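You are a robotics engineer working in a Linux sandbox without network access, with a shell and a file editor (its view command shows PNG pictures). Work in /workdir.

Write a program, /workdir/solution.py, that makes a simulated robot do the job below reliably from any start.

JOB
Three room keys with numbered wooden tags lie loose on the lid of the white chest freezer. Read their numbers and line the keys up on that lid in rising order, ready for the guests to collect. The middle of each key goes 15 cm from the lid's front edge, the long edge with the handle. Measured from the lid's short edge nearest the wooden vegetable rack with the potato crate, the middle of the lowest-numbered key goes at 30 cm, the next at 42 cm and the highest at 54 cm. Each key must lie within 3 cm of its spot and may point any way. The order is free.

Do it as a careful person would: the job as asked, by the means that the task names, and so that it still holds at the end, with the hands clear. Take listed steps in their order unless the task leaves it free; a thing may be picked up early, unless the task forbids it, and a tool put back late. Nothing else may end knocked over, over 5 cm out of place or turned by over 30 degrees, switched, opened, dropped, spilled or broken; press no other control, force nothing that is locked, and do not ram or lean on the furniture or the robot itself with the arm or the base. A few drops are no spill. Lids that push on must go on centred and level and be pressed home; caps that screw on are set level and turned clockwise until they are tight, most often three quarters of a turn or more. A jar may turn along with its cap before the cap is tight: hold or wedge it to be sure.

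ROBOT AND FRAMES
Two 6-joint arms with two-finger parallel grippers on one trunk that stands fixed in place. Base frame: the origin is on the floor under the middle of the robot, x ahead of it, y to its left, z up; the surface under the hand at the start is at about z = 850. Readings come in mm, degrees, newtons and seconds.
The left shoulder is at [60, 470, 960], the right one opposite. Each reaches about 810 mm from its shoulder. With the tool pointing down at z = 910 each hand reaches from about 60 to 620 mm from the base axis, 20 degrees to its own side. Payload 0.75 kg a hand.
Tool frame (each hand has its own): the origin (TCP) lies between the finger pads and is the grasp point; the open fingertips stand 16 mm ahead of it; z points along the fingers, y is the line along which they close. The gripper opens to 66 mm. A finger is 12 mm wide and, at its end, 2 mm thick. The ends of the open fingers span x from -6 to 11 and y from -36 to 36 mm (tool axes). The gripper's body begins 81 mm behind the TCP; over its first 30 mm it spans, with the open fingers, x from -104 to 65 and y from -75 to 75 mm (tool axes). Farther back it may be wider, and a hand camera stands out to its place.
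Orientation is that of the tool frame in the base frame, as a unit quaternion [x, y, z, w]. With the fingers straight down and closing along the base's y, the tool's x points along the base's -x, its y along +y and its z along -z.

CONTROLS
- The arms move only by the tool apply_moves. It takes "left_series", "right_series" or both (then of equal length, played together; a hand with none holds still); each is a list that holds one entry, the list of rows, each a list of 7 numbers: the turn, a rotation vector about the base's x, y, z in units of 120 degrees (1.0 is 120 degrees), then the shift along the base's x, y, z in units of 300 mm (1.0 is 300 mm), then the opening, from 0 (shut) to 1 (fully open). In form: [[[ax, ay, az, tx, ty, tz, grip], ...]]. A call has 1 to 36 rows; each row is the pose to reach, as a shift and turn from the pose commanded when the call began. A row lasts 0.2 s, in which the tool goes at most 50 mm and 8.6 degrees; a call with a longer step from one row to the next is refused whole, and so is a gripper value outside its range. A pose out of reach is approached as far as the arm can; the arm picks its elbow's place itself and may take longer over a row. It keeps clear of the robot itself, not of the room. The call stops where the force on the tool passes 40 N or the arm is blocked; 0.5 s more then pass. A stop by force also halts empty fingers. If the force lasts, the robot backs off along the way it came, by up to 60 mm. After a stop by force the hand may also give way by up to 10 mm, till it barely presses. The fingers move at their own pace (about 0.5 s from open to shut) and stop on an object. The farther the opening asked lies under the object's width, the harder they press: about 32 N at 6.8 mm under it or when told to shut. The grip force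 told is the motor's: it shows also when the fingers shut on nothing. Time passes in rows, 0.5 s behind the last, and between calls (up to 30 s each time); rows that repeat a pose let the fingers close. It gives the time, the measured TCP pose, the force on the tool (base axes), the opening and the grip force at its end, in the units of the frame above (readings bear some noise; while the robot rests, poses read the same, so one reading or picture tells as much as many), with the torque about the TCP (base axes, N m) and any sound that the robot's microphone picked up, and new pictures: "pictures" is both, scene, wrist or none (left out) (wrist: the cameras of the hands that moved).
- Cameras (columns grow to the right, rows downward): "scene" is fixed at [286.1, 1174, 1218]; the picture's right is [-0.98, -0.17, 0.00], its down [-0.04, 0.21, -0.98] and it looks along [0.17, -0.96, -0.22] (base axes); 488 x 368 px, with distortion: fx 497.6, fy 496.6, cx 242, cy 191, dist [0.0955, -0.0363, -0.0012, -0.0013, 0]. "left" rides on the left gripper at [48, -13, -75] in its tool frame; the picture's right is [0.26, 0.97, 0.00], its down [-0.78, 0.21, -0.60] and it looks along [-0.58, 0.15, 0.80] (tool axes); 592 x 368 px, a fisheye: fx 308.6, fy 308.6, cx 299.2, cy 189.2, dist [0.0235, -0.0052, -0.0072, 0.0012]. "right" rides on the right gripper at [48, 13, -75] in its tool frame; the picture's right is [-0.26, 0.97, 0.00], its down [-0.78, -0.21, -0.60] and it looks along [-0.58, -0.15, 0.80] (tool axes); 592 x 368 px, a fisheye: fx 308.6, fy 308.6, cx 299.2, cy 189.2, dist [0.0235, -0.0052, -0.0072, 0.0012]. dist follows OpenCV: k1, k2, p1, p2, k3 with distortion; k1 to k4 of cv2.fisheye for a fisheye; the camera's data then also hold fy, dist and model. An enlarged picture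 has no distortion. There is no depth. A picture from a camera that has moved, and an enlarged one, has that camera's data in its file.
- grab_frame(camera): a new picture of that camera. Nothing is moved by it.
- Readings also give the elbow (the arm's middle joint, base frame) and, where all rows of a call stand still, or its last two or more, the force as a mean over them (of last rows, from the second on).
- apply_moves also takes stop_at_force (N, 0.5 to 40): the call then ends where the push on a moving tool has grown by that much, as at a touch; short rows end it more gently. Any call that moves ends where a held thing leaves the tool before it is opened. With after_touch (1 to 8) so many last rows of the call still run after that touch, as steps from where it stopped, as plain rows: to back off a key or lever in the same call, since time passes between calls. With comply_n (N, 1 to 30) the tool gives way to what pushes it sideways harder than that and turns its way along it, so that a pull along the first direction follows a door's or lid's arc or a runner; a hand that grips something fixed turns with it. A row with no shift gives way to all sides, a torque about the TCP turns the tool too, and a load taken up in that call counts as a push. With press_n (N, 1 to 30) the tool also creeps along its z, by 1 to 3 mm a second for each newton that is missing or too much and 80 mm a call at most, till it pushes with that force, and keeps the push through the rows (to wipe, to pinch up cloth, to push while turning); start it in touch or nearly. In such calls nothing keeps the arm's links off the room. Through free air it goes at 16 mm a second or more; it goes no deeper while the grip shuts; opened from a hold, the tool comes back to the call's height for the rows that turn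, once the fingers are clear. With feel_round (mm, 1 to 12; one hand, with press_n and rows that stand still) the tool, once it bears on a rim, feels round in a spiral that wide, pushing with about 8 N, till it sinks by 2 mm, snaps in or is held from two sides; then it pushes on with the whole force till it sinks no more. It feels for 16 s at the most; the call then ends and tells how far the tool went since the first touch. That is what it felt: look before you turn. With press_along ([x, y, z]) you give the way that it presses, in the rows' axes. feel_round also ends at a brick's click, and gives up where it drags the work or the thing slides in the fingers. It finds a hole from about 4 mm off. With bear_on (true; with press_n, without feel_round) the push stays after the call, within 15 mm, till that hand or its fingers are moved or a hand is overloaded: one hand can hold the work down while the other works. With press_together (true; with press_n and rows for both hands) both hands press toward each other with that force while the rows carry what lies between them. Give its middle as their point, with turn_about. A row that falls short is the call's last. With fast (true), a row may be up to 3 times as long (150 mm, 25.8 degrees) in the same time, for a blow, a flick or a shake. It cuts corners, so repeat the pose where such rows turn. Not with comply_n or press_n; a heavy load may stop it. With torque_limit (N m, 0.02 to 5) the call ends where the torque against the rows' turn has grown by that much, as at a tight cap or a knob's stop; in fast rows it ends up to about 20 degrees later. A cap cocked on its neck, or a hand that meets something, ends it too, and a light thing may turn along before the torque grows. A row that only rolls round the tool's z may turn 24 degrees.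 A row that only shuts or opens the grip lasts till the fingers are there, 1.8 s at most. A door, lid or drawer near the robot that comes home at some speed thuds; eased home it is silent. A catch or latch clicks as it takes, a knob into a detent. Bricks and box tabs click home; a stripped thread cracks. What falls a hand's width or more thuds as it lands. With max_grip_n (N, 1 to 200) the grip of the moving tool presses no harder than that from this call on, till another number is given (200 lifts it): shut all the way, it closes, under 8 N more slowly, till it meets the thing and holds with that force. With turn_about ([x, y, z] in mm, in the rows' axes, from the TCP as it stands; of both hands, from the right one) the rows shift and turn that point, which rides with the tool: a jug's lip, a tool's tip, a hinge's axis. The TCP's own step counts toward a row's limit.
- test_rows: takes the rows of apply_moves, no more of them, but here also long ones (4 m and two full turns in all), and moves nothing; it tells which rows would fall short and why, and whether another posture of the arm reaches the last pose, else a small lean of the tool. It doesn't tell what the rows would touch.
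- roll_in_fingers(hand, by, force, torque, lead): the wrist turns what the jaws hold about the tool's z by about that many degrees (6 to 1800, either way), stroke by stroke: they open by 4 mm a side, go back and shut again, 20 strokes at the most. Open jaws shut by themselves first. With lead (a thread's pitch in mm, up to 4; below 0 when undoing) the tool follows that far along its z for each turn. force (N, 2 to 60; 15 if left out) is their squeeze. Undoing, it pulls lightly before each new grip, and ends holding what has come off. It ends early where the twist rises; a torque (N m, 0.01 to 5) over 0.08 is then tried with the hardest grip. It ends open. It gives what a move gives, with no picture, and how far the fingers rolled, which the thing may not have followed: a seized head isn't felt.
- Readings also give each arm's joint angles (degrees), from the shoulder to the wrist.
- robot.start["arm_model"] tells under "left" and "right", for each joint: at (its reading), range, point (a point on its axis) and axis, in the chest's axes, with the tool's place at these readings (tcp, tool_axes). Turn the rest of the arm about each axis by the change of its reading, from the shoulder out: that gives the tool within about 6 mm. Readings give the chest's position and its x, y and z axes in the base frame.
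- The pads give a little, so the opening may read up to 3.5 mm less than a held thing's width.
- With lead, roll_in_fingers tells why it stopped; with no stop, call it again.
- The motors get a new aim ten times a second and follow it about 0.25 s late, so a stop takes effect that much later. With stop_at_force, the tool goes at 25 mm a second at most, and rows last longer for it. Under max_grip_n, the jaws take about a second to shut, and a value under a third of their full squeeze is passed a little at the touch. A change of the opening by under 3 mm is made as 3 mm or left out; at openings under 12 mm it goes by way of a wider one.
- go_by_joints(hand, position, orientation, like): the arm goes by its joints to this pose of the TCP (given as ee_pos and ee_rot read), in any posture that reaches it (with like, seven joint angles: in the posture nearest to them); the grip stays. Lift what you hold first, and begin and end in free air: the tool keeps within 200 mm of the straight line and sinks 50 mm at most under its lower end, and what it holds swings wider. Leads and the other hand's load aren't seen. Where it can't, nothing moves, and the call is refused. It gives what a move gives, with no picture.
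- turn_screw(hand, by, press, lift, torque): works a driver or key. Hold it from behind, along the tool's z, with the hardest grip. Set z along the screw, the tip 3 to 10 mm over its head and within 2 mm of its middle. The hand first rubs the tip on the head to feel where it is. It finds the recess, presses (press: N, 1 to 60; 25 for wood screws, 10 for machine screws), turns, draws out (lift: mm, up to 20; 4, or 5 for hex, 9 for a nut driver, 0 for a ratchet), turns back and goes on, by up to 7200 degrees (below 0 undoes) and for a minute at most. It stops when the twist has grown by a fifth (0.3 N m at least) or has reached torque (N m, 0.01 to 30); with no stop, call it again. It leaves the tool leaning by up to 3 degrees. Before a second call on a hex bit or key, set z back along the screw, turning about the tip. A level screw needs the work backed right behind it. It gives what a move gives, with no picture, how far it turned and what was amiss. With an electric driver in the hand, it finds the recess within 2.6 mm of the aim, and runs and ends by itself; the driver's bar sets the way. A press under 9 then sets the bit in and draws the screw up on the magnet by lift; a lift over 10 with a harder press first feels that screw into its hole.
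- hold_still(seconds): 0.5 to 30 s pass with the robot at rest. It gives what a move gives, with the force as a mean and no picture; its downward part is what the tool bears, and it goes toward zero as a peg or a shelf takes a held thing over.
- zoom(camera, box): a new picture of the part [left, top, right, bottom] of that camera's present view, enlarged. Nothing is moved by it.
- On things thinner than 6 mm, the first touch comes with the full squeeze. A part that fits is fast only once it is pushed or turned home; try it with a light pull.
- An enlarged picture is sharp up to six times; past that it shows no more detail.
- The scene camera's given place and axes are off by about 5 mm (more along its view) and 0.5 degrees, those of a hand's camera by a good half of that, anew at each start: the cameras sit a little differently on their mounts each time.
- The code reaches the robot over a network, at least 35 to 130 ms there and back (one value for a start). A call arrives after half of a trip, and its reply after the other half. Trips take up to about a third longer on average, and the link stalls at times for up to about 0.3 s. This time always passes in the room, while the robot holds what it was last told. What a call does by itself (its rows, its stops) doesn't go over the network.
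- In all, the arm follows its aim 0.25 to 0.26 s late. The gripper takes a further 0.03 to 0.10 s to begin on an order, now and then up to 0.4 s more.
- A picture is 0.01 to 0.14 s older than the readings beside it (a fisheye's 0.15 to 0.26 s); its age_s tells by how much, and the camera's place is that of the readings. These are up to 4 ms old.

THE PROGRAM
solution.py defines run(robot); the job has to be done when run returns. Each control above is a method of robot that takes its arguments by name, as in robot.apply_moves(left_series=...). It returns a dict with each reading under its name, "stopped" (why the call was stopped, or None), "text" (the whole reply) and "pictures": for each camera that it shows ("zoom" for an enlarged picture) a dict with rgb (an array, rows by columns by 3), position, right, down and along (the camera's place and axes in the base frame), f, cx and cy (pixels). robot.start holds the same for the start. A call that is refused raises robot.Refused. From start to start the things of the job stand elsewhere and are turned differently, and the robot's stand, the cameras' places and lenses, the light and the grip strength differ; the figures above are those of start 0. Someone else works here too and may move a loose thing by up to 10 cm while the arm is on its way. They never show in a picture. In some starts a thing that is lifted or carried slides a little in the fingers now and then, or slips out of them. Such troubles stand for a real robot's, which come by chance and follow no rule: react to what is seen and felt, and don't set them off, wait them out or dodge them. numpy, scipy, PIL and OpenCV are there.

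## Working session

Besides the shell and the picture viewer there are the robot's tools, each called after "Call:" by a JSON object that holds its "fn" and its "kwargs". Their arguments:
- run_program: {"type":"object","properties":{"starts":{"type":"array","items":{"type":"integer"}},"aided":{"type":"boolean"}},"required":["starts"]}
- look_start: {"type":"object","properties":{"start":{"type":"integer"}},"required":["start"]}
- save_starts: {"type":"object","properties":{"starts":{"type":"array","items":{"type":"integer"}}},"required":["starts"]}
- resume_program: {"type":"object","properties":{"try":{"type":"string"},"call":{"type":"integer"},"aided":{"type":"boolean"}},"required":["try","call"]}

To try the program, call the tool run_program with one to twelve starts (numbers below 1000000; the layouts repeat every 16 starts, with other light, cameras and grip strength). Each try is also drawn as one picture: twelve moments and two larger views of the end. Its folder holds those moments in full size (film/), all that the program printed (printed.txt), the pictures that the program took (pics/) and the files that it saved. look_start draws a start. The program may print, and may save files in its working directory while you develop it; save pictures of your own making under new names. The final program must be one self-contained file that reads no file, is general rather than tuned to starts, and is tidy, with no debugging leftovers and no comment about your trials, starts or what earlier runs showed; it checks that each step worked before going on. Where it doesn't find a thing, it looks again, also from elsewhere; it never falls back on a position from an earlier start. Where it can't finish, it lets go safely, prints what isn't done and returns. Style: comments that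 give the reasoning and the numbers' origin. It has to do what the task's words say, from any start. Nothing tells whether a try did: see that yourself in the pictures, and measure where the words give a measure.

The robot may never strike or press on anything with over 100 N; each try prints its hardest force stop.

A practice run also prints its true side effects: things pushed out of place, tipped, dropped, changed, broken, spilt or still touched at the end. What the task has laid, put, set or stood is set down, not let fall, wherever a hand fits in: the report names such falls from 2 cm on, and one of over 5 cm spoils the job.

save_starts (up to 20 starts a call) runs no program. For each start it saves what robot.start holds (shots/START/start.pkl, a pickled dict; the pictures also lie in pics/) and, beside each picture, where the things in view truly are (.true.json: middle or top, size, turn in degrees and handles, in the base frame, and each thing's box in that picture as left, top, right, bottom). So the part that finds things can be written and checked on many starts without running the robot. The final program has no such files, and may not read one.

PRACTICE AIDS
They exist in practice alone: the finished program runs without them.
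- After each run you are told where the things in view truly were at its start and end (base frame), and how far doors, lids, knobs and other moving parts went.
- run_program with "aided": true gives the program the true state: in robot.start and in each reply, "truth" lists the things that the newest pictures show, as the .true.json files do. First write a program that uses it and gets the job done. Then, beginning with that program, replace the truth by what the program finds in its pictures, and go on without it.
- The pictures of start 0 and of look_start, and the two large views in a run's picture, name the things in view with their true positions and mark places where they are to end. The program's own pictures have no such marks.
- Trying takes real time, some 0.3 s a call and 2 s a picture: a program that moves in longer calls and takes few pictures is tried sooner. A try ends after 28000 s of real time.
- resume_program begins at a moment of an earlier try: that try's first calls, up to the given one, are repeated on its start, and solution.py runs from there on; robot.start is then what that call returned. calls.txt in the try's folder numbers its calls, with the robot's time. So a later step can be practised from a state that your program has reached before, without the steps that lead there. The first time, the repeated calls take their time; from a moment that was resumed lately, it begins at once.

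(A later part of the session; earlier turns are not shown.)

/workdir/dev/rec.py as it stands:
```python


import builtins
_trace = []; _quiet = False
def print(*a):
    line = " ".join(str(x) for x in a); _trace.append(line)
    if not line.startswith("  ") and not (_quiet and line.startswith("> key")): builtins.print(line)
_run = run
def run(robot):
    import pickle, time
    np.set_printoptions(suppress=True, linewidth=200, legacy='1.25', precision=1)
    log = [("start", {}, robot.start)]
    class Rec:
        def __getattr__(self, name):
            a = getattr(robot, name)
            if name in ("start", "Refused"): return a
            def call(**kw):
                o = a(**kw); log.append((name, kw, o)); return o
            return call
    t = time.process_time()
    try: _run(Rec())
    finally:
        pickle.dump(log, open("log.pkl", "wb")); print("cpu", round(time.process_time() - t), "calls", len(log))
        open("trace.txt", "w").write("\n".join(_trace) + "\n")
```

```bash
cd /workdir/dev && cat build.sh && ./build.sh final && wc -l /workdir/solution.py && sed -n 1,420p /workdir/solution.py
```

```text
#!/bin/sh
cd /workdir/dev
if [ "$1" = final ]; then cat p1_vision.py p2_arm.py p3_cal.py p4_job.py | grep -v '# DEV$' > ../solution.py
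else cat p1_vision.py p2_arm.py p3_cal.py p4_job.py $1 rec.py > ../solution.py; fi
python -m py_compile ../solution.py && wc -l ../solution.py
1071 ../solution.py
1071 /workdir/solution.py
"""Line up three numbered room keys on the lid of the chest freezer.

The hands' readings are off by some degrees, so each arm is first calibrated on
the lid's outline as its own camera sees it. The keys are found by colour and
shape, read in enlarged pictures, pinched by their tags and carried low to their
spots. A last look measures each key against the lid's edges, and a key that is
off is moved again.

Units are mm and degrees, in the base frame unless a name or comment says "lid".
"""
import contextlib
import copy
import itertools
from dataclasses import dataclass

import cv2
import numpy as np
from PIL import Image, ImageDraw, ImageFont
from scipy import ndimage
from scipy.optimize import least_squares
from scipy.spatial.transform import Rotation

# From the job: the spots of the keys' middles, and the height of the lid.
FROM_FRONT = 150.0
FROM_RACK_END = (300.0, 420.0, 540.0)
ALLOWED_MISS = 30.0
LID_Z = 850.0

# Sizes of the things, measured in top views of the lid.
LID_SIZE = np.array([524.0, 850.0])  # front to back, end to end
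LID_ROUNDING = 12.0
# A key, along its axis from its middle; the axis points from blade to tag.
KEY_END = 46.0
TAG_MIDDLE, TAG_LENGTH, TAG_WIDTH, TAG_HEIGHT = 21.0, 50.0, 26.0, 8.0
BOW_MIDDLE, BOW_RADIUS, BRASS_HEIGHT = -13.0, 9.0, 2.5
BLADE_MIDDLE, BLADE_LENGTH, BLADE_WIDTH = -32.0, 28.0, 6.0

UP = np.array([0.0, 0.0, 1.0])


def heading(angle):
    """The level unit vector at this angle from the base's x."""
    return np.array([np.cos(np.radians(angle)), np.sin(np.radians(angle))])


def wrapped(angle):
    return (angle + 180.0) % 360.0 - 180.0


def at_height(xy, z):
    xy = np.asarray(xy, float)
    return np.concatenate([xy, np.full(xy.shape[:-1] + (1,), z)], axis=-1)


def grid(first, second):
    return np.stack(np.meshgrid(first, second, indexing="ij"), axis=-1)


@dataclass(eq=False)
class Flat:
    """Something that lies level: its middle, and the turn of its own axes."""
    middle: np.ndarray
    yaw: float

    def axes(self):
        return np.array([heading(self.yaw), heading(self.yaw + 90.0)])

    def to_base(self, own):
        return self.middle + np.asarray(own, float) @ self.axes()

    def to_own(self, xy):
        return (xy - self.middle) @ self.axes().T


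class Lid(Flat):
    """The lid; its x runs from the handle to the hinge, its y to the left.

    The freezer backs onto the wall, so the robot faces its handle, and seen
    from there the vegetable rack stands at its left end.
    """

    def spot(self, rank):
        return self.to_base([FROM_FRONT - LID_SIZE[0] / 2, LID_SIZE[1] / 2 - FROM_RACK_END[rank]])

    def margin(self, xy):
        """How far points lie inside the nearest edge."""
        return (LID_SIZE / 2 - np.abs(self.to_own(xy))).min(axis=-1)


@dataclass(eq=False)
class Key(Flat):
    number: int = None
    rise: float = 0.0  # how far above the lid it seems to be, judged by its size

    def spine(self):
        """Points along the key, from the blade's tip to the tag's end."""
        return self.middle + np.outer(np.linspace(-KEY_END, KEY_END, 9), heading(self.yaw))

    def outline(self, margin):
        """A grid of points that covers the key and this margin round it."""
        return self.to_base(grid(np.linspace(-1, 1, 20) * (KEY_END + margin),
                                 np.linspace(-1, 1, 5) * (TAG_WIDTH / 2 + margin)))


def distance(first, second):
    return np.linalg.norm(np.subtract(first, second), axis=-1)


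def clearance(points, keys):
    """The least distance of some points from the spines of some keys."""
    points = np.reshape(points, (-1, 1, 2))
    return min((distance(points, key.spine()).min() for key in keys), default=np.inf)


# ----------------------------------------------------------------- pictures

class View:
    """A hand camera's picture (fisheye, or plain if enlarged) with its pose."""

    def __init__(self, picture, tcp, tool, sensitivity):
        self.position = np.array(picture["position"], float)
        self.turn = Rotation.from_matrix(
            np.array([picture["right"], picture["down"], picture["along"]]).T)
        self.focal = np.array([picture["f"], picture.get("fy", picture["f"])])
        self.centre = np.array([picture["cx"], picture["cy"]])
        self.tcp, self.tool, self.sensitivity = tcp, tool, sensitivity  # of the hand, as read
        # A table of a ray's angle against its radius in the picture serves both ways.
        self.angles = np.linspace(0.0, 1.45, 600)
        if picture.get("model") == "fisheye":
            self.radii = self.angles * np.polyval([*picture["dist"][::-1], 1.0], self.angles ** 2)
        else:
            self.radii = np.tan(self.angles)
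        # In logarithms, shade and colour cast only add an offset. The 8 calms
        # the grain in dark parts.
        rgb = picture["rgb"].astype(np.float32) + 8.0
        self.light = np.log(rgb.mean(axis=2))
        self.yellow = np.log(rgb[..., :2].mean(axis=2) / rgb[..., 2])
        self.clear = (~self._fingers()).astype(np.float32)

    def _fingers(self):
        """Pixels hidden by the open fingers: the dark ones near their outline."""
        tip = np.array([[x, y, 20.0] for x in (-12, 14) for y in (28, 42)])
        root = np.array([[x, y, -50.0] for x in (-36, 30) for y in (28, 90)])
        finger = np.concatenate([tip + t * (root - tip) for t in np.linspace(0, 1, 8)])
        near = np.zeros(self.light.shape, np.uint8)
        for side in (1, -1):
            outline = self.pixels(self.tcp + self.tool.apply(finger * [1, side, 1]))
            cv2.fillConvexPoly(near, cv2.convexHull(outline.astype(np.int32)), 1)
        dark = cv2.blur(self.light, (3, 3)) < np.percentile(self.light, 85) - 0.9
        grey = cv2.blur(self.yellow, (5, 5)) < np.median(self.yellow) + 0.2
        return ndimage.binary_dilation(
            ndimage.binary_opening((near > 0) & dark & grey, iterations=2), iterations=5)

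    def corrected(self, errors):
        """This view from where the camera truly was, given its arm's errors."""
        turn, shift = np.split(self.sensitivity @ errors[:6], 2)
        mount_turn, mount_shift = self.tool.apply(errors[6:].reshape(2, 3))
        view = copy.copy(self)
        view.turn = Rotation.from_rotvec(turn + mount_turn, degrees=True) * self.turn
        view.position = (self.tcp + shift + mount_shift
                         + Rotation.from_rotvec(turn, degrees=True).apply(self.position - self.tcp))
        return view

    def pixels(self, points):
        local = (points - self.position) @ self.turn.as_matrix()
        aside = np.linalg.norm(local[..., :2], axis=-1) + 1e-9
        radius = np.interp(np.arctan2(aside, local[..., 2]), self.angles, self.radii)
        return local[..., :2] * (radius / aside)[..., None] * self.focal + self.centre

    def rays(self, pixels):
        flat = (pixels - self.centre) / self.focal
        radius = np.linalg.norm(flat, axis=-1, keepdims=True) + 1e-9
        angle = np.interp(radius, self.radii, self.angles)
        local = np.concatenate([flat / radius * np.sin(angle), np.cos(angle)], axis=-1)
        return local @ self.turn.as_matrix().T

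    def on_plane(self, rays, z):
        """Where rays meet the level plane at z; those that don't fall land far off."""
        fall = np.minimum(rays[..., 2:], -1e-3)
        return self.position[:2] + rays[..., :2] * (z - self.position[2]) / fall

    def top_view(self, image, xy, z=LID_Z):
        """An image of this view, sampled at a grid of level points."""
        return cv2.remap(image, self.pixels(at_height(xy, z)).astype(np.float32), None, cv2.INTER_LINEAR)

    def in_sight(self, xy, z=LID_Z):
        return self.top_view(self.clear, xy, z) > 0.99

    def steepness(self, xy):
        """At what angle the camera looks down on these points of the lid."""
        return np.degrees(np.arctan2(self.position[2] - LID_Z, distance(xy, self.position[:2])))


# ------------------------------------------------------------------ the lid

@dataclass
class Edge:
    """Pixels on a straight line that may be one side of the lid."""
    outward: np.ndarray  # that side's normal in the lid's axes
    pixels: np.ndarray


def smooth_white(view):
    """The large, even, bright patches of a picture; soft shadows belong to them."""
    steep = ndimage.gaussian_gradient_magnitude(view.light, 1.5) > 0.03
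    patches, count = ndimage.label(ndimage.binary_opening(~steep, iterations=2))
    labels = np.arange(1, count + 1)
    bright = view.light > np.percentile(view.light, 85) - 0.3
    return np.isin(patches, labels[ndimage.sum_labels(bright, patches, labels) > 800]).astype(np.float32)


def rough_lid(views):
    """Where a lid that stands square before the robot best covers the white in these views."""
    cell = 10.0
    points = grid(np.arange(0.0, 1200.0, cell), np.arange(-900.0, 900.0, cell))
    # Only steep rays vote, since a few degrees of error carry a flat one far off.
    votes = sum((2.0 * view.top_view(smooth_white(view), points) - 1.0)
                * view.in_sight(points) * (view.steepness(points) > 33.0) for view in views)
    # The wall may pass for white too, so a rim that isn't white counts as well.
    inside, with_rim = (ndimage.uniform_filter(np.sign(votes), size, mode="constant") * size.prod()
                        for size in ((LID_SIZE / cell + rim).astype(int) for rim in (0, 16)))
    return Lid(points.reshape(-1, 2)[np.argmax(2 * inside - with_rim)], 0.0)


def edge_candidates(view, lid, outward, white):
    """The four longest lines near one side of the lid where white ends, going outward.

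    A wrong camera pose moves and slants a line in a top view but leaves it
    straight, so the points of steepest drop vote for a slant and an offset.
    """
    cell = 3.0
    along = np.array([-outward[1], outward[0]])
    depths = abs(LID_SIZE @ outward) / 2 + np.arange(-240.0, 400.0, cell)
    reach = abs(LID_SIZE @ along) / 2 + 150.0
    stations = np.arange(-reach, reach, cell)
    points = lid.to_base(grid(depths, stations) @ [outward, along])
    # The floor is darker than the lid; wall and wood are yellower.
    whiteness = ndimage.gaussian_filter(view.top_view(view.light - 2 * view.yellow, points), 1.0)
    drop = np.roll(whiteness, 2, axis=0) - np.roll(whiteness, -2, axis=0)
    crest = ((drop > 0.06) & (drop == ndimage.maximum_filter1d(drop, 5, axis=0))
             & (drop - ndimage.uniform_filter1d(drop, 13, axis=0) > 0.025)  # sharper than a shadow
             & (np.roll(view.top_view(white, points), 9, axis=0) > 0.5)
             & ndimage.binary_erosion(view.in_sight(points), iterations=4))
    runs, _ = ndimage.label(crest, np.ones((3, 3)))
    rows, columns = np.nonzero(crest & (np.bincount(runs.ravel())[runs] * cell > 25.0))
    depth, station = depths[rows], stations[columns]
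    slants = np.arange(-0.4, 0.4, 0.005)
    bins = np.arange(depths[0] - reach, depths[-1] + reach, cell)
    edges = []
    while len(edges) < 4:
        votes = np.array([np.histogram(depth - slant * station, bins)[0] for slant in slants])
        votes = votes[:, :-1] + votes[:, 1:]
        if votes.max() * cell < 80.0:
            break
        best, offset = np.unravel_index(votes.argmax(), votes.shape)
        gap = np.abs(depth - slants[best] * station - bins[offset + 1])
        line = np.polyfit(station[gap < 1.5 * cell], depth[gap < 1.5 * cell], 1)
        marks = np.sort(station[gap < 1.5 * cell])[3::8]
        marks = lid.to_base(np.c_[np.polyval(line, marks), marks] @ [outward, along])
        edges.append(Edge(outward, view.pixels(at_height(marks, LID_Z))))
        depth, station = depth[gap > 2 * cell], station[gap > 2 * cell]
    return edges


def find_edges(view, lid):
    """The candidates for each of the four sides of a lid that lies about here."""
    white = smooth_white(view)
    return [edge_candidates(view, lid, np.array(outward, float), white)
            for outward in ((-1, 0), (1, 0), (0, -1), (0, 1))]


def edge_misfit(view, lid, edge):
    """By how many pixels an edge's rays miss grazing the lid's rounded rim."""
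    rays = view.rays(edge.pixels)
    out, fall = rays[:, :2] @ (edge.outward @ lid.axes()), rays[:, 2]
    to_edge = abs(LID_SIZE @ edge.outward) / 2 - lid.to_own(view.position[:2]) @ edge.outward
    to_rim = np.array([to_edge, LID_Z - view.position[2]]) - LID_ROUNDING
    passes = (to_rim[0] * fall - to_rim[1] * out) / np.hypot(out, fall)
    ray_length = np.linalg.norm(to_rim) / np.hypot(out, fall)
    return (passes - LID_ROUNDING) / ray_length * view.focal[0]


# ----------------------------------------------------------------- the keys

def box_distance(own, middle, length, width, rounding=0.0):
    """Signed distance of points from a rounded box on a key's axis."""
    over = np.abs(own - [middle, 0.0]) - [length / 2 - rounding, width / 2 - rounding]
    return (np.linalg.norm(np.maximum(over, 0.0), axis=-1)
            + np.minimum(over.max(axis=-1), 0.0) - rounding)


def key_cover(view, rays, key, blur):
    """How much of each ray's pixel the brass and the tag of this key would cover."""
    def cut(height):
        return key.to_own(view.on_plane(rays, LID_Z + key.rise + height))

    tag = np.min([box_distance(cut(height), TAG_MIDDLE, TAG_LENGTH, TAG_WIDTH, 3.0)
                  for height in (1.0, TAG_HEIGHT - 1.0)], axis=0)
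    brass = np.min([np.minimum(np.linalg.norm(own - [BOW_MIDDLE, 0.0], axis=-1) - BOW_RADIUS,
                               box_distance(own, BLADE_MIDDLE, BLADE_LENGTH, BLADE_WIDTH))
                    for own in (cut(0.5), cut(BRASS_HEIGHT))], axis=0)
    brass, tag = (0.5 - 0.5 * np.tanh(outside / blur) for outside in (brass, tag))
    return brass, tag * (1.0 - brass)


def fit_key(view, bow):
    """The key whose bow lies about here, or None if no whole key shows there."""
    span = np.linspace(-72.0, 72.0, 97)
    pixels = view.pixels(at_height(bow + grid(span, span), LID_Z + TAG_HEIGHT / 2))
    pixels = np.unique(np.round(pixels).astype(int).reshape(-1, 2), axis=0)
    pixels = pixels[np.all((pixels >= 0) & (pixels < view.light.shape[::-1]), axis=1)]
    pixels = pixels[view.clear[pixels[:, 1], pixels[:, 0]] > 0]
    if len(pixels) < 300:
        return None
    yellow = view.yellow[pixels[:, 1], pixels[:, 0]]
    # Brass reads 1.0 and wood 0.3 above the lid; the cap lets both weigh alike.
    yellow = np.clip(yellow - np.median(yellow), -0.1, 0.6)
    rays = view.rays(pixels)
    blur = max(0.7, 1.5 * distance(at_height(bow, LID_Z), view.position) / view.focal[0])

    def shades(key, chosen):
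        cover = np.c_[(*key_cover(view, rays[chosen], key, blur), np.ones(len(rays[chosen])))]
        shade = np.linalg.lstsq(cover, yellow[chosen], rcond=None)[0]
        return shade, cover @ shade - yellow[chosen]

    first = min((Key(bow - BOW_MIDDLE * heading(yaw), yaw) for yaw in range(-180, 180, 10)),
                key=lambda key: np.sum(shades(key, slice(None, None, 3))[1] ** 2))
    own = first.to_own(view.on_plane(rays, LID_Z + TAG_HEIGHT / 2))
    near = box_distance(own, 0.0, 2 * KEY_END, TAG_WIDTH) < 14.0
    if near.sum() < 100:
        return None

    def varied(change):
        return Key(first.middle + change[:2], wrapped(first.yaw + change[2]), rise=change[3])

    # Size tells height only from close by; from afar, the last term holds the key on the lid.
    fit = least_squares(lambda change: np.r_[shades(varied(change), near)[1], 0.2 * change[3]],
                        np.zeros(4), max_nfev=30)
    key = varied(fit.x)
    (brass, tag, _), rest = shades(key, near)
    explained = 1.0 - rest.var() / yellow[near].var()
    in_sight = view.in_sight(key.outline(-2.0), LID_Z + key.rise + TAG_HEIGHT / 2).mean()
    if explained > 0.6 and brass > tag > 0.06 and in_sight > 0.8:
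        return key
    return None


def find_keys(view, lid):
    """All keys that lie whole in this view; a round patch of brass marks each."""
    cell = 2.0
    points = lid.to_base(grid(*(np.arange(-half, half, cell) for half in LID_SIZE / 2 - 15.0)))
    yellow = view.top_view(view.yellow, points, LID_Z + BRASS_HEIGHT)
    # Under 15 degrees of sight, a top view smears too much to show a shape.
    seen = view.in_sight(points, LID_Z + BRASS_HEIGHT) & (view.steepness(points) > 15.0)
    if not seen.any():
        return []
    brass = ndimage.gaussian_filter(np.where(seen, yellow - np.median(yellow[seen]), 0.0), 4.5 / cell)
    peaks = (brass > 0.3) & (brass == ndimage.maximum_filter(brass, 11))
    keys = []
    for bow in points[peaks][np.argsort(-brass[peaks])][:12]:
        key = fit_key(view, bow) if clearance(bow, keys) > 15.0 else None
        if (key and lid.margin(key.middle) > 20.0
                and all(distance(key.middle, other.middle) > 15.0 for other in keys)):
            keys.append(key)
    return keys


def glyph(ink):
    """A figure's ink, scaled to a set height and softened, as a unit vector."""
    rows, columns = np.nonzero(ink)
    ink = ink[rows.min():rows.max() + 1, columns.min():columns.max() + 1].astype(np.float32)
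    # Widths differ between typefaces, so they are evened out, except for a narrow 1.
    width = 20 if ink.shape[1] > 0.52 * ink.shape[0] else 12
    ink = cv2.resize(ink, (width, 28), interpolation=cv2.INTER_AREA)
    soft = ndimage.gaussian_filter(np.pad(ink, ((2, 2), (12 - width // 2,) * 2)), 1.2).ravel()
    soft -= soft.mean()
    return soft / np.linalg.norm(soft)


def digit_glyphs():
    """Samples of the ten digits in the typefaces built into PIL and OpenCV."""
    samples = []
    for digit, bold in itertools.product(range(10), range(3)):
        sheet = Image.new("L", (100, 100))
        ImageDraw.Draw(sheet).text((20, 10), str(digit), fill=255, stroke_width=bold + 1,
                                   font=ImageFont.load_default(64))
        drawn = cv2.putText(np.zeros((100, 100), np.uint8), str(digit), (20, 75),
                            cv2.FONT_HERSHEY_SIMPLEX, 2.2, 255, 5 + 2 * bold)
        samples += [glyph(np.array(sheet) > 127), glyph(drawn > 127)]
    return np.array(samples).reshape(10, -1, len(samples[0]))


def read_number(view, key):
    """The number on this key's tag, or None unless every figure is plain.

    It stands upright when the blade points up, as it does in this top view.
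    """
    cell = 0.2
    face = grid(TAG_MIDDLE + np.arange(-21.0, 21.0, cell), np.arange(-11.5, 11.5, cell))
    light = view.top_view(view.light, key.to_base(face), LID_Z + key.rise + TAG_HEIGHT)
    light = np.exp(ndimage.gaussian_filter(light, 1.0))
    wood, darkest = np.median(light), np.percentile(light, 2)
    if darkest > 0.75 * wood:
        return None
    blots, _ = ndimage.label(light < (wood + darkest) / 2)
    samples = digit_glyphs()
    figures = []
    for label, (rows, columns) in enumerate(ndimage.find_objects(blots), 1):
        inside = (min(rows.start, columns.start) > 0
                  and rows.stop < light.shape[0] and columns.stop < light.shape[1])
        if inside and (rows.stop - rows.start) * cell > 7.0:
            likeness = (samples @ glyph(blots == label)).max(axis=1)
            second, best = np.sort(likeness)[-2:]
            if best < 0.7 or best - second < 0.04:
                return None
            figures.append((columns.start, str(likeness.argmax())))
    return int("".join(digit for _, digit in sorted(figures))) if figures else None


# ----------------------------------------------------------------- the arms
```

```bash
sed -n 420,760p /workdir/solution.py
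```

```text
# ----------------------------------------------------------------- the arms
# A pose is [x, y, z, yaw, tilt] of the TCP. At tilt 0 the fingers point down;
# with tilt they lean out toward the heading yaw. They always close level.

FULL_GAP = 66.0
PLAY = 13.0  # between an open finger and the key: over twice the error of the aim
HOVER = 50.0  # from the lid up to the tips of an empty hand; a key is 8 mm high


class Setback(Exception):
    """A step didn't work out; the job goes on after a new look."""


class Impasse(Exception):
    """Looking and trying again haven't helped, so the job can't be finished."""


def tool_turn(pose):
    return Rotation.from_euler("ZY", [pose[3], 180.0 - pose[4]], degrees=True)


def raised(pose, by):
    return np.add(pose, [0.0, 0.0, by, 0.0, 0.0])


def over_lid(pose, height):
    """This pose with the fingertips' lower corner (tool x 7, z 16) so high over the lid."""
    return np.r_[pose[:2], LID_Z + height + heading(pose[4]) @ [16.0, 7.0], pose[3:]]


class Arm:
    """One arm: its reach, its calibration, its moves and its camera."""

    # Gravity and friction leave the shoulder and the elbow this far below their
    # command, in degrees, while lifting and while lowering (from the readings).
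    LAG_LIFTING = np.array([1.6, 1.2])
    LAG_LOWERING = np.array([-0.7, 0.0])

    def __init__(self, robot, side):
        self.robot, self.side = robot, side
        model = robot.start["arm_model"][side]
        joints = np.array([model["point"][i] for i in (1, 3, 5)] + [model["tcp"]])
        self.shoulder = robot.start["chest position"] + joints[0] @ robot.start["chest axes"]
        self.links = np.linalg.norm(np.diff(joints, axis=0), axis=1)
        self.errors = np.zeros(12)  # of its six joints and its camera's mount; see Calibration
        self.lag = np.zeros(2)
        self.opening = FULL_GAP
        self._read(robot.start)
        self._restart_from_readings()

    def _read(self, reply):
        self.tcp = np.array(reply[self.side + "_ee_pos"], float)
        self.tool = Rotation.from_quat(reply[self.side + "_ee_rot"])
        self.gap = reply[self.side + "_finger_gap"]

    def _restart_from_readings(self):
        """Rows count from the commanded pose; reckon that anew from where the hand rests."""
        self.sent = self._command(self.tcp, self.tool, np.zeros(6))
        self.aim = self.pose()

    def posture(self, tcp, tool):
        """The six joints' angles, axes and pivots for this tool pose, elbow up.

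        The angles are: bearing, upper arm from upright, elbow's bend, forearm's
        roll, wrist's bend, and the hand's roll.
        """
        upper, fore, hand = self.links
        fingers = tool.apply(UP)
        wrist = tcp - hand * fingers
        span = wrist - self.shoulder
        bearing = np.arctan2(span[1], span[0])
        bend = np.arccos(np.clip((span @ span - upper ** 2 - fore ** 2) / (2 * upper * fore), -1, 1))
        lean = (np.arctan2(np.hypot(*span[:2]), span[2])
                - np.arctan2(fore * np.sin(bend), upper + fore * np.cos(bend)))
        forearm = Rotation.from_euler("ZY", [bearing, lean + bend])
        wrist_angles = (forearm.inv() * tool).as_euler("ZYZ")
        _, hinge, ahead = forearm.as_matrix().T
        wrist_hinge = forearm.apply([-np.sin(wrist_angles[0]), np.cos(wrist_angles[0]), 0.0])
        return (np.degrees([bearing, lean, bend, *wrist_angles]),
                np.array([UP, hinge, hinge, ahead, wrist_hinge, fingers]),
                np.array([self.shoulder, self.shoulder, wrist - fore * ahead, wrist, wrist, wrist]))

    def strain(self, pose):
        """How awkward a pose is: 0 if easy, infinite if it isn't to be used.

        The limits keep a margin to the joints' ends and to a straight wrist or
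        elbow. Near a straight elbow, mere friction reads as over 40 N at the tool.
        """
        _, lean, bend, roll, wrist, hand = self.posture(np.array(pose[:3]), tool_turn(pose))[0]
        if lean > 77 or bend < 22 or abs(roll) > 115 or not 18 < wrist < 120 or abs(hand) > 160:
            return np.inf
        return (max(0.0, 50.0 - bend) / 8.0) ** 2 + max(0.0, 35.0 - wrist) / 8.0

    def sensitivity(self, tcp, tool):
        """The hand's turn (degrees) and the TCP's shift for a degree of each joint."""
        _, axes, pivots = self.posture(tcp, tool)
        return np.vstack([axes.T, np.radians(np.cross(axes, tcp - pivots)).T])

    def pose(self):
        """Where the hand truly is, by the readings and the calibration."""
        turn, shift = np.split(self.sensitivity(self.tcp, self.tool) @ self.errors[:6], 2)
        _, closing, fingers = (Rotation.from_rotvec(turn, degrees=True) * self.tool).as_matrix().T
        yaw = self.unwound(self.tcp[:2], np.degrees(np.arctan2(-closing[0], closing[1])))
        tilt = np.degrees(np.arctan2(fingers[:2] @ heading(yaw), -fingers[2]))
        return np.r_[self.tcp + shift, yaw, tilt]

    def bearing(self, xy):
        return np.degrees(np.arctan2(xy[1] - self.shoulder[1], xy[0] - self.shoulder[0]))

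    def unwound(self, xy, yaw):
        """This yaw within half a turn of the arm's bearing, as the wrist's range needs."""
        return self.bearing(xy) + wrapped(yaw - self.bearing(xy))

    def _command(self, tcp, tool, offsets):
        """What to command to get this tool pose in spite of the joints' lag and offsets."""
        errors = offsets + np.r_[0.0, self.lag, 0.0, 0.0, 0.0]
        turn, shift = np.split(self.sensitivity(tcp, tool) @ errors, 2)
        return tcp - shift, Rotation.from_rotvec(-turn, degrees=True) * tool

    def _commands(self, path):
        """What to command so that the hand truly follows these poses."""
        before = self.posture(self.aim[:3], tool_turn(self.aim))[0]
        for pose in path:
            tcp, tool = pose[:3], tool_turn(pose)
            angles = self.posture(tcp, tool)[0]
            # When a joint turns back, its lag changes sides within half a degree.
            self.lag = np.clip(self.lag - 5.0 * (angles - before)[1:3],
                               self.LAG_LOWERING, self.LAG_LIFTING)
            before = angles
            yield self._command(tcp, tool, self.errors[:6])

    def _short_steps(self, commands):
        """These commands, with more between them where a row would pass its 50 mm or 8.6 degrees."""
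        last_tcp, last_tool = self.sent
        for tcp, tool in commands:
            turn = (tool * last_tool.inv()).as_rotvec(degrees=True)
            count = 1 + int(max(distance(tcp, last_tcp) / 48.0, np.linalg.norm(turn) / 8.0))
            for share in np.arange(1, count + 1) / count:
                yield (last_tcp + share * (tcp - last_tcp),
                       Rotation.from_rotvec(share * turn, degrees=True) * last_tool)
            last_tcp, last_tool = tcp, tool

    def move(self, *poses, step=30.0, opening=None, rest=1):
        """Go through the poses in straight lines, step mm a row, then rest some rows."""
        if opening is not None:
            self.opening = opening
        path = [self.aim]
        for pose in poses:
            way = pose - path[-1]
            count = max(np.linalg.norm(way[:3]) / step, np.linalg.norm(way[3:]) / 5.0, 1.0)
            path += list(np.linspace(path[-1], pose, int(np.ceil(count)) + 1)[1:])
        commands = list(self._short_steps(self._commands(path[1:] + path[-1:] * rest)))
        self.aim = path[-1]
        # Thirty rows keep a call's turn under half a circle, where a rotation vector is unique.
        for first in range(0, len(commands), 30):
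            self._send(commands[first:first + 30])

    def _send(self, commands):
        rows = [np.r_[(tool * self.sent[1].inv()).as_rotvec(degrees=True) / 120.0,
                      (tcp - self.sent[0]) / 300.0, self.opening / FULL_GAP].tolist()
                for tcp, tool in commands]
        try:
            reply = self.robot.apply_moves(**{self.side + "_series": [rows]})
        except self.robot.Refused as refusal:
            self.aim = self.pose()
            raise Setback(f"a move was refused: {refusal}") from refusal
        self._read(reply)
        self.sent = commands[-1]
        if reply["stopped"] or "out of reach" in reply["text"]:
            self.lag = (self.LAG_LIFTING + self.LAG_LOWERING) / 2  # gravity's share remains
            self._restart_from_readings()
            raise Setback(reply["stopped"] or f"the {self.side} arm fell short")

    def travel(self, pose):
        """Take the empty hand to a pose, high over the keys, and let it settle for a picture."""
        pose = np.array(pose, float)
        way = [over_lid(self.aim, HOVER)] if self.aim[2] < over_lid(self.aim, HOVER)[2] else []
        for _ in range(3):
            self.move(*way, pose, opening=FULL_GAP, rest=2)
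            miss = np.abs(self.pose() - pose)
            if np.all(miss < [8.0, 8.0, 16.0, 3.0, 4.0]):  # what the joints' friction explains
                return
            # After a stop, the command may lie elsewhere than reckoned; the hand shows where.
            self._restart_from_readings()
            way = []
        raise Setback(f"the {self.side} hand didn't get to its place")

    def touch_down(self, pose):
        """Lower the hand till the lid stops it, which is due about at this pose.

        Friction hides a light touch in the force reading, but not in the height:
        the hand stops following. The arm is so soft (under 2 N a mm) that the two
        steps of 3 mm which show this press with only about 10 N.
        """
        self.move(raised(pose, 15.0), step=8.0)
        heights = []
        for over in np.arange(12.0, -25.0, -3.0):
            self.move(raised(pose, over), rest=0)
            heights.append(self.pose()[2] - pose[2])
            if len(heights) > 2 and heights[-3] - heights[-1] < 2.0 and heights[-1] < 15.0:
                return
        raise Setback("the fingers didn't meet the lid")

    def release(self):
        """Open the fingers by a little, so as not to push a neighbour, and lift them clear."""
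        self.move(opening=min(FULL_GAP, self.gap + 2 * PLAY), rest=2)
        self.move(over_lid(self.aim, HOVER), step=10.0, rest=0)

    def let_go(self):
        """After a setback near the lid, set down whatever is held and free the fingers."""
        if self.opening == 0.0 and self.gap > 1.5:
            with contextlib.suppress(Setback):
                self.touch_down(over_lid(self.aim, 0.0))
        if self.opening < FULL_GAP:
            self.release()

    def look(self):
        """A picture from the hand, with the pose as read."""
        return self._view(self.robot.grab_frame(camera=self.side), self.side)

    def zoom(self, box):
        return self._view(self.robot.zoom(camera=self.side, box=box), "zoom")

    def _view(self, reply, name):
        return View(reply["pictures"][name], self.tcp, self.tool, self.sensitivity(self.tcp, self.tool))


# -------------------------------------------------------------- calibration

class Calibration:
    """The lid's place and the arms' errors that best explain the edges seen.

    The unknowns are the lid's x, y and yaw and, for each arm, the offsets of its
    six joints and its camera's turn and shift on the mount.
    """

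    # The robot stands about square before the lid. The wrist's small joints
    # carry most of the 2 to 6 degrees of error; the mount's figures are given.
    LID_DOUBT = [150.0, 150.0, 4.0]
    ARM_DOUBT = [1.5] * 3 + [3.5] * 3 + [0.3] * 3 + [2.0] * 3
    TCP_DOUBT = 4.0  # the fingertips are only some millimetres from their reading

    def __init__(self, arms):
        self.arms = arms
        self.rough = None  # the lid's middle, before its edges are traced
        self.doubt = np.array(self.LID_DOUBT + self.ARM_DOUBT * len(arms))
        self.values = np.zeros(len(self.doubt))
        self.evidence = []  # (arm, view, its edges of the lid)

    def lid(self, values):
        return Lid(self.rough + values[:2], values[2])

    def errors(self, values, arm):
        return values[3:].reshape(len(self.arms), -1)[self.arms.index(arm)]

    def _fit(self, evidence, values):
        def residuals(scaled):
            values = scaled * self.doubt
            lid, parts = self.lid(values), [scaled]
            for arm, view, edges in evidence:
                errors = self.errors(values, arm)
                true = view.corrected(errors)
                parts += [edge_misfit(true, lid, edge) / 1.5 for edge in edges]
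                views = sum(arm is other for other, _, _ in evidence)
                parts.append(view.sensitivity[3:] @ errors[:6] / self.TCP_DOUBT / np.sqrt(views))
            return np.concatenate(parts)

        return least_squares(residuals, values / self.doubt, max_nfev=12).x * self.doubt

    def _match(self, arm, sightings, values, gate):
        """Of each side in each view, the candidate within gate pixels of its due place."""
        evidence, lid = [], self.lid(values)
        for view, sides in sightings:
            true = view.corrected(self.errors(values, arm))
            edges = []
            for side in sides:
                close = [edge for edge in side if np.abs(edge_misfit(true, lid, edge)).max() < gate]
                edges += close[:1]
            evidence.append((arm, view, edges))
        return evidence

    def add(self, arm, views):
        """Calibrate an arm on its views of the lid; tell whether they sufficed.

        The handle, shadows and the furniture give lines too. So sets of lines in
        one view each propose a solution, and the one that most lines in all the
        views agree with is refined.
        """
        def length(evidence):
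            return sum(np.sqrt(len(edge.pixels)) for _, _, edges in evidence for edge in edges)

        if not self.evidence:
            self.rough = rough_lid(views).middle
        sightings = [(view, find_edges(view, self.lid(self.values))) for view in views]
        seeds = [[(arm, view, [edge for edge in choice if edge])] for view, sides in sightings
                 for choice in itertools.product(*(side[:2] + [None] for side in sides))
                 if sum(edge is not None for edge in choice) == 3]
        proposals = [self._fit(seed + self.evidence, self.values)
                     for seed in sorted(seeds, key=length, reverse=True)[:10]]
        proposals.sort(key=lambda values: -length(self._match(arm, sightings, values, 12.0)))
        for values in proposals[:3]:
            for gate in (15.0, 8.0, 4.0):
                evidence = self._match(arm, sightings, values, gate)
                values = self._fit(evidence + self.evidence, values)
            found = [tuple(edge.outward) for _, _, edges in evidence for edge in edges]
            # Seven lines fix twice as many figures as are truly unknown.
            if len(found) >= 7 and len(set(found)) >= 3 and np.abs(values / self.doubt)[3:].max() < 4:
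                self.values = values
                self.evidence += evidence
                for each in self.arms:
                    each.errors = self.errors(values, each)
                return True
        return False


# ----------------------------------------------------------------- the plan

@dataclass(frozen=True)
class Hold:
    """A part by which a key can be pinched."""
    along: float  # from the key's middle
    width: float
    askew: int  # by how many degrees the fingers may stand askew to it
    cost: float


# The tag is taken toward the key's heavy end. Where it is out of reach, the blade
# serves, and at the very limit the blade's tip.
HOLDS = (Hold(16.0, TAG_WIDTH, 30, 0.0), Hold(-30.0, BLADE_WIDTH, 50, 10.0),
         Hold(-39.0, BLADE_WIDTH, 60, 20.0))
# Leaning the fingers adds reach. Past 50 degrees the hand's camera would touch the lid.
TILTS = range(10, 51, 5)
KEY_SPACING = 48.0  # between two keys' spines: the tags' width and room for a finger


@dataclass
class Transfer:
    """One way to take a key to another place; the lower its cost, the surer it is."""
    cost: float
    arm: Arm
    hold: Hold
```

```bash
sed -n 760,1071p /workdir/solution.py; python -m pyflakes /workdir/solution.py; awk 'length>110' /workdir/solution.py | wc -l
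```

```text
    hold: Hold
    key: Key
    pick: np.ndarray
    laid: Key
    place: np.ndarray

    def passes_over(self, others):
        return clearance(np.linspace(self.key.spine(), self.laid.spine(), 30), others) < TAG_WIDTH + PLAY


def cheapest(transfers):
    return min((transfer for transfer in transfers if transfer and np.isfinite(transfer.cost)),
               key=lambda transfer: transfer.cost, default=None)


def pinch_pose(arm, key, hold, turn, tilt):
    """The pose in which the fingertips stand on the lid on both sides of a key's hold."""
    yaw = arm.unwound(key.middle, key.yaw + turn)
    # The part of a leaning finger that is as low as the key lies ahead of the TCP.
    ahead = 9.0 * np.sin(np.radians(tilt))
    return over_lid(np.r_[key.to_base([hold.along, 0.0]) - ahead * heading(yaw), 0.0, yaw, tilt], 0.0)


def hover_pose(pinch):
    """From where the hand takes a close look before this pinch.

    A steep look judges distance best. So the hand leans little, and stands back
    by the reach that it loses that way, which also brings the key into view.
    """
    yaw, tilt = pinch[3:]
    return over_lid(np.r_[pinch[:2] - (5.0 + 2.0 * tilt) * heading(yaw), 0.0, yaw, min(tilt, 20.0)], HOVER)


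def pinch_cost(arm, pose, hold, others):
    """The arm's strain in a pinch, and more if a finger comes near another key."""
    tips = pose[:2] + np.outer([-1, 1], heading(pose[3] + 90.0)) * (hold.width / 2 + PLAY)
    crowding = max(0.0, TAG_WIDTH / 2 + PLAY - clearance(tips, others))
    return crowding + max(arm.strain(pose), arm.strain(over_lid(pose, HOVER)))


def plan_transfer(arms, key, target, others, missed=()):
    """The surest way to lay a key's middle on the target, or None if there is none.

    The hand keeps its tilt, so that the key stays level, but may turn. Pinches
    like those that missed before are shunned.
    """
    def pick_cost(arm, pose, hold, askew):
        if np.isinf(arm.strain(hover_pose(pose))):
            return np.inf
        return (pinch_cost(arm, pose, hold, others) + (askew / 14.0) ** 2
                + 3.0 * sum(np.abs(pose - miss).max() < 8.0 for miss in missed))

    ends = [Key(target, yaw, key.number) for yaw in range(-180, 180, 15)]
    ends = [laid for laid in ends if clearance(laid.spine(), others) > KEY_SPACING]
    transfers = []
    for arm, hold, flip, tilt in itertools.product(arms, HOLDS, (0, 180), TILTS):
        picks = {askew: pinch_pose(arm, key, hold, flip + askew, tilt)
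                 for askew in range(-hold.askew, hold.askew + 1, 10)}
        cost, askew = min((pick_cost(arm, pose, hold, askew), askew) for askew, pose in picks.items())
        cost, pick = cost + hold.cost + (tilt / 22.0) ** 2, picks[askew]
        if any(transfer.cost < cost for transfer in transfers) or np.isinf(cost):
            continue
        for laid in ends:
            place = pinch_pose(arm, laid, hold, flip, tilt)
            # Keys that lie across the row leave the most room for their neighbours.
            total = (cost + pinch_cost(arm, place, hold, others) + abs(wrapped(2 * laid.yaw)) / 60.0
                     + ((place[3] - pick[3]) / 60.0) ** 2)
            if np.isfinite(total) and np.isfinite(arm.strain((pick + place) / 2)):
                transfers.append(Transfer(total, arm, hold, key, pick, laid, place))
    return cheapest(transfers)


def plan_detour(arms, lid, key, spots, others, missed):
    """The way to a free place from which a key can go on to its spot, or None.

    That clears another key's spot, or passes the key to the other arm.
    """
    due = [Key(spots[other.number], lid.yaw) for other in others]
    places = lid.to_base(grid([-170.0, -90.0, -10.0, 50.0], np.arange(-320.0, 321.0, 80.0)))
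    places = [place for place in places.reshape(-1, 2) if clearance(place, due) > KEY_END + KEY_SPACING]
    places.sort(key=lambda place: distance(place, key.middle) + distance(place, spots[key.number]))
    for place in places:
        first = plan_transfer(arms, key, place, others, missed)
        onward = first and plan_transfer(arms, first.laid, spots[key.number], [])
        if onward and onward.cost < 12.0:  # well within reach, so a small error can't undo it
            return first
    return None


def plan_next(arms, lid, keys, spots, astray, missed):
    """The next transfer for the keys that are astray: straight to a spot if one can go."""
    def others(key):
        return [other for other in keys if other is not key]

    direct = [plan_transfer(arms, key, spots[key.number], others(key), missed) for key in astray]
    for transfer in filter(None, direct):
        # A key that slipped on the way could land on another, so free ways go first.
        transfer.cost += 20.0 * transfer.passes_over(others(transfer.key))
    if cheapest(direct):
        return cheapest(direct)
    stuck = [key for key in astray
             if any(clearance(spots[other.number], [key]) < KEY_END + KEY_SPACING for other in others(key))
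             or not plan_transfer(arms, key, spots[key.number], [])]
    return cheapest(plan_detour(arms, lid, key, spots, others(key), missed) for key in stuck)


# ------------------------------------------------------------------ the job

# Poses high over the lid's front half, well short of the rack and the lockers.
# Between them the camera sees all of the lid past the fingers, and the hand
# turns far enough for the calibration to tell the joints' errors apart.
LOOKOUTS = {
    "left": [(430, 250, 1100, -15, 0), (440, 400, 1150, -70, 0), (470, 400, 1150, -90, 0),
             (440, 200, 1070, 30, 0), (420, 250, 1120, 75, 0)],
    "right": [(420, -150, 1060, 0, 0), (440, -200, 1070, 60, 0), (440, -200, 1070, 90, 0),
              (400, -200, 1110, 120, 0), (400, -115, 1040, -75, 0)],
}
# Where a hand waits, out of the other's way and view.
RESTS = {"left": (380, 400, 1130, 0, 0), "right": (280, -300, 1090, 10, 0)}
# Added to the lookouts when a look has to be repeated from elsewhere.
ELSEWHERE = np.array([(0, 0, 0, 0, 0), (-30, -20, -30, 15, 5), (-15, 20, -50, -15, 10)])

# Up to 10 mm of the lift only take the press off the lid. A low key comes to no harm if it slips.
CARRY_LIFT = 21.0
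# Half of the allowed miss is left for the error of the measuring.
CLOSE_ENOUGH = ALLOWED_MISS / 2
ROUNDS = 15  # two do the job; the others are for setbacks


def examine(arm, view, found):
    """A key of this view as an enlarged picture shows it, with its number; None if it is no key."""
    pixels = view.pixels(at_height(found.outline(14.0), LID_Z + found.rise)).reshape(-1, 2)
    size = np.array(view.light.shape[::-1])
    side = min(np.ptp(pixels, axis=0).max(), size.min())
    corner = np.clip((pixels.min(axis=0) + pixels.max(axis=0) - side) / 2, 0, size - side)
    enlarged = arm.zoom([int(edge) for edge in (*corner, *(corner + side))]).corrected(arm.errors)
    bow = at_height(found.to_base([BOW_MIDDLE, 0.0]), LID_Z + found.rise + BRASS_HEIGHT)
    key = fit_key(enlarged, view.on_plane(bow - view.position, LID_Z + BRASS_HEIGHT))
    if key:
        key.number = read_number(enlarged, key)
    return key


class Job:
    """The state of the job, and its steps."""

    def __init__(self, robot):
        self.arms = [Arm(robot, side) for side in LOOKOUTS]
        self.busy = list(self.arms)  # the arms that aren't at their rests
        self.calibration = Calibration(self.arms)
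        self.calibration_tours = list(itertools.product(ELSEWHERE, self.arms))
        self.calibrated = []
        self.lid = None
        self.keys = []  # as last seen or laid
        self.missed = []  # pinch poses that didn't get their key
        self.setbacks = 0

    def use(self, arm):
        """Give the room over the lid to this arm; with None, both go to rest."""
        if self.busy != [arm]:
            for other in self.busy:
                other.travel(RESTS[other.side])
            self.busy = [arm] if arm else []

    def calibrate(self):
        """Find the lid and each arm's errors. An arm with which that fails stays unused."""
        while self.calibration_tours:
            shift, arm = self.calibration_tours.pop(0)
            if arm in self.calibrated:
                continue
            self.use(arm)
            views = []
            for pose in LOOKOUTS[arm.side]:
                arm.travel(pose + shift)
                views.append(arm.look())
            if self.calibration.add(arm, views):
                self.calibrated.append(arm)
                self.lid = self.calibration.lid(self.calibration.values)
        if not self.calibrated:
            raise Impasse("the lid wasn't found")

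    def survey(self):
        """Find and read the three keys afresh, looking from one place after another."""
        keys = {}
        # A setback may have come from a bad view, so the next survey begins elsewhere.
        for shift, arm in itertools.product(np.roll(ELSEWHERE, -self.setbacks, axis=0), self.calibrated):
            self.use(arm)
            for pose in LOOKOUTS[arm.side]:
                arm.travel(pose + shift)
                view = arm.look().corrected(arm.errors)
                for found in find_keys(view, self.lid):
                    if clearance(found.middle, keys.values()) > TAG_WIDTH / 2:
                        key = examine(arm, view, found)
                        if key and key.number is not None:
                            keys[key.number] = key
                    if len(keys) == len(FROM_RACK_END):
                        self.keys = list(keys.values())
                        return
        raise Impasse(f"only the keys {sorted(keys)} were found and read")

    def spots(self):
        numbers = sorted(key.number for key in self.keys)
        return {number: self.lid.spot(rank) for rank, number in enumerate(numbers)}

    def astray(self):
        spots = self.spots()
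        return [key for key in self.keys if distance(key.middle, spots[key.number]) > CLOSE_ENOUGH]

    def close_in(self, transfer, others):
        """Hover by the key and plan anew from a close look, till the plan holds.

        The key may have been moved meanwhile. Also, what is left of the arm's
        error is the same for the camera and the fingers here, so it cancels.
        """
        arm, number = transfer.arm, transfer.key.number
        for _ in range(3):
            arm.travel(hover_pose(transfer.pick))
            view = arm.look().corrected(arm.errors)
            key = min(find_keys(view, self.lid), default=None,
                      key=lambda found: distance(found.middle, transfer.key.middle))
            key = key and examine(arm, view, key)
            if key and key.number is None and distance(key.middle, transfer.key.middle) < 20.0:
                key.number = number
            if not key or key.number != number:
                self.missed.append(transfer.pick)
                raise Setback(f"key {number} isn't where it was seen")
            before = transfer
            transfer = plan_transfer([arm], key, transfer.laid.middle, others, self.missed)
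            if not transfer:
                self.missed.append(before.pick)
                raise Setback(f"key {number} lies out of the {arm.side} arm's reach")
            if np.abs(transfer.pick - before.pick).max() < 16.0:
                break
        return transfer

    def carry_out(self, transfer):
        """Take a key to its place, checking at each stage that it is still in the fingers."""
        def check_grip(trouble):
            # The pads give by up to 3.5 mm; a key held askew reads wider.
            if not -4.5 < arm.gap - transfer.hold.width < 14.0:
                raise Setback(f"key {transfer.key.number} {trouble}")

        arm = transfer.arm
        others = [key for key in self.keys if key is not transfer.key]
        self.use(arm)
        transfer = self.close_in(transfer, others)
        try:
            arm.move(raised(transfer.pick, 32.0), step=15.0, opening=transfer.hold.width + 2 * PLAY)
            arm.touch_down(transfer.pick)
            arm.move(opening=0.0, rest=2)
            check_grip("wasn't caught")
            lift = CARRY_LIFT + TAG_HEIGHT * transfer.passes_over(others)
            arm.move(raised(arm.aim, lift), step=8.0, rest=0)
            check_grip("slipped as it was lifted")
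            arm.move(raised(transfer.place, arm.aim[2] - transfer.place[2]), step=18.0)
            check_grip("slipped on the way")
            arm.touch_down(transfer.place)
            check_grip("slipped as it was lowered")
        except Setback:
            self.missed.append(transfer.pick)
            raise
        arm.release()
        self.keys = others + [transfer.laid]

    def line_up(self):
        """Move the keys just surveyed until each should be on its spot."""
        for done in range(2 * len(self.keys)):  # a key needs one detour at most
            transfer = plan_next(self.calibrated, self.lid, self.keys, self.spots(),
                                 self.astray(), self.missed)
            if transfer:
                self.carry_out(transfer)
            elif done:
                return
            else:
                raise Impasse("no arm can take the remaining keys to their spots")

    def work(self):
        """Go on until a fresh look shows every key on its spot."""
        for _ in range(ROUNDS):
            try:
                for arm in self.busy:
                    arm.let_go()
                self.calibrate()
                self.survey()
                if not self.astray():
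                    return
                self.line_up()
            except Setback as setback:
                self.setbacks += 1
                print(f"Looking again: {setback}.")
        raise Impasse("there were too many setbacks")

    def withdraw(self):
        """Empty the hands and take them clear of the lid."""
        for arm in self.busy:
            for _ in range(3):
                with contextlib.suppress(Setback):
                    arm.let_go()
                    arm.travel(RESTS[arm.side])
                    break


def run(robot):
    job = Job(robot)
    try:
        job.work()
        print(f"Done: the keys {sorted(job.spots())} lie on their spots.")
    except Impasse as impasse:
        left = sorted(key.number for key in job.astray()) if job.keys else "all three"
        print(f"Not done: {impasse}. Keys not laid on their spots: {left or 'unknown'}.")
    finally:
        job.withdraw()
0
python3.13: No module named pyflakes
```

```bash
cd /workdir && ls && ls dev && ls -d tries/* 2>/dev/null | head -80; cat dev/rec.py
```

```text
__pycache__
dev
pics
runs
shots
solution.py
start0
build.sh
cam.py
exp1.py
exp2.py
gt.pkl
gt0.py
gt1.py
k1.py
m.png
m_left0.png
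m_left1.png
m_right0.png
m_right1.png
m_scene0.png
m_scene1.png
mont.py
o1.py
p1_vision.py
p2_arm.py
p3_cal.py
p4_job.py
rec.py
s1.py
s2.py
s3.py
scen.py
spots.npy
st1.py
survey.py
t1.py
t2.py
t3.py
t4.py


import builtins
_trace = []; _quiet = False
def print(*a):
    line = " ".join(str(x) for x in a); _trace.append(line)
    if not line.startswith("  ") and not (_quiet and line.startswith("> key")): builtins.print(line)
_run = run
def run(robot):
    import pickle, time
    np.set_printoptions(suppress=True, linewidth=200, legacy='1.25', precision=1)
    log = [("start", {}, robot.start)]
    class Rec:
        def __getattr__(self, name):
            a = getattr(robot, name)
            if name in ("start", "Refused"): return a
            def call(**kw):
                o = a(**kw); log.append((name, kw, o)); return o
            return call
    t = time.process_time()
    try: _run(Rec())
    finally:
        pickle.dump(log, open("log.pkl", "wb")); print("cpu", round(time.process_time() - t), "calls", len(log))
        open("trace.txt", "w").write("\n".join(_trace) + "\n")
```

View /workdir/start0/pics/000_scene.png

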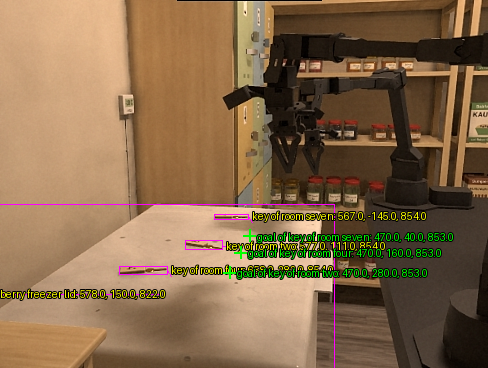

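```bash
cd /workdir && ls runs | tail -60 | tr '\n' ' '; echo; cat dev/mont.py; ls runs/$(ls runs | tail -1)
```

```text
002_start1 004_start0 005_start0 005_start16 005_start32 006_start0 006_start10 006_start15 006_start3 006_start4 006_start7 007_start0 008_start1 008_start2 008_start3 008_start4 008_start5 008_start6 008_start7 008_start8 009_start10 009_start11 009_start12 009_start13 009_start14 009_start15 009_start9 010_start103 010_start17 010_start18 010_start35 010_start52 010_start69 010_start777 010_start86 011_start1000 011_start123456 011_start2001 011_start30010 011_start40011 011_start4242 011_start500012 011_start999999 
import sys,cv2,numpy as np
def montage(ims,out,cols=3,w=592,h=368):
    L=[]
    for im in ims:
        s=min(w/im.shape[1],h/im.shape[0]); im=cv2.resize(im,None,fx=s,fy=s,interpolation=cv2.INTER_AREA)
        if im.ndim==2: im=np.dstack([im]*3)
        p=np.zeros((h,w,3),np.uint8);p[:im.shape[0],:im.shape[1]]=im[:h,:w];L.append(p)
    while len(L)%cols:L.append(np.zeros((h,w,3),np.uint8))
    cv2.imwrite(out,np.vstack([np.hstack(L[i:i+cols]) for i in range(0,len(L),cols)]))
if __name__=='__main__':
    montage([cv2.imread(f) for f in sys.argv[2:]],sys.argv[1])
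calls.txt
film
film.png
log.pkl
pics
printed.txt
solution.py
trace.txt
```

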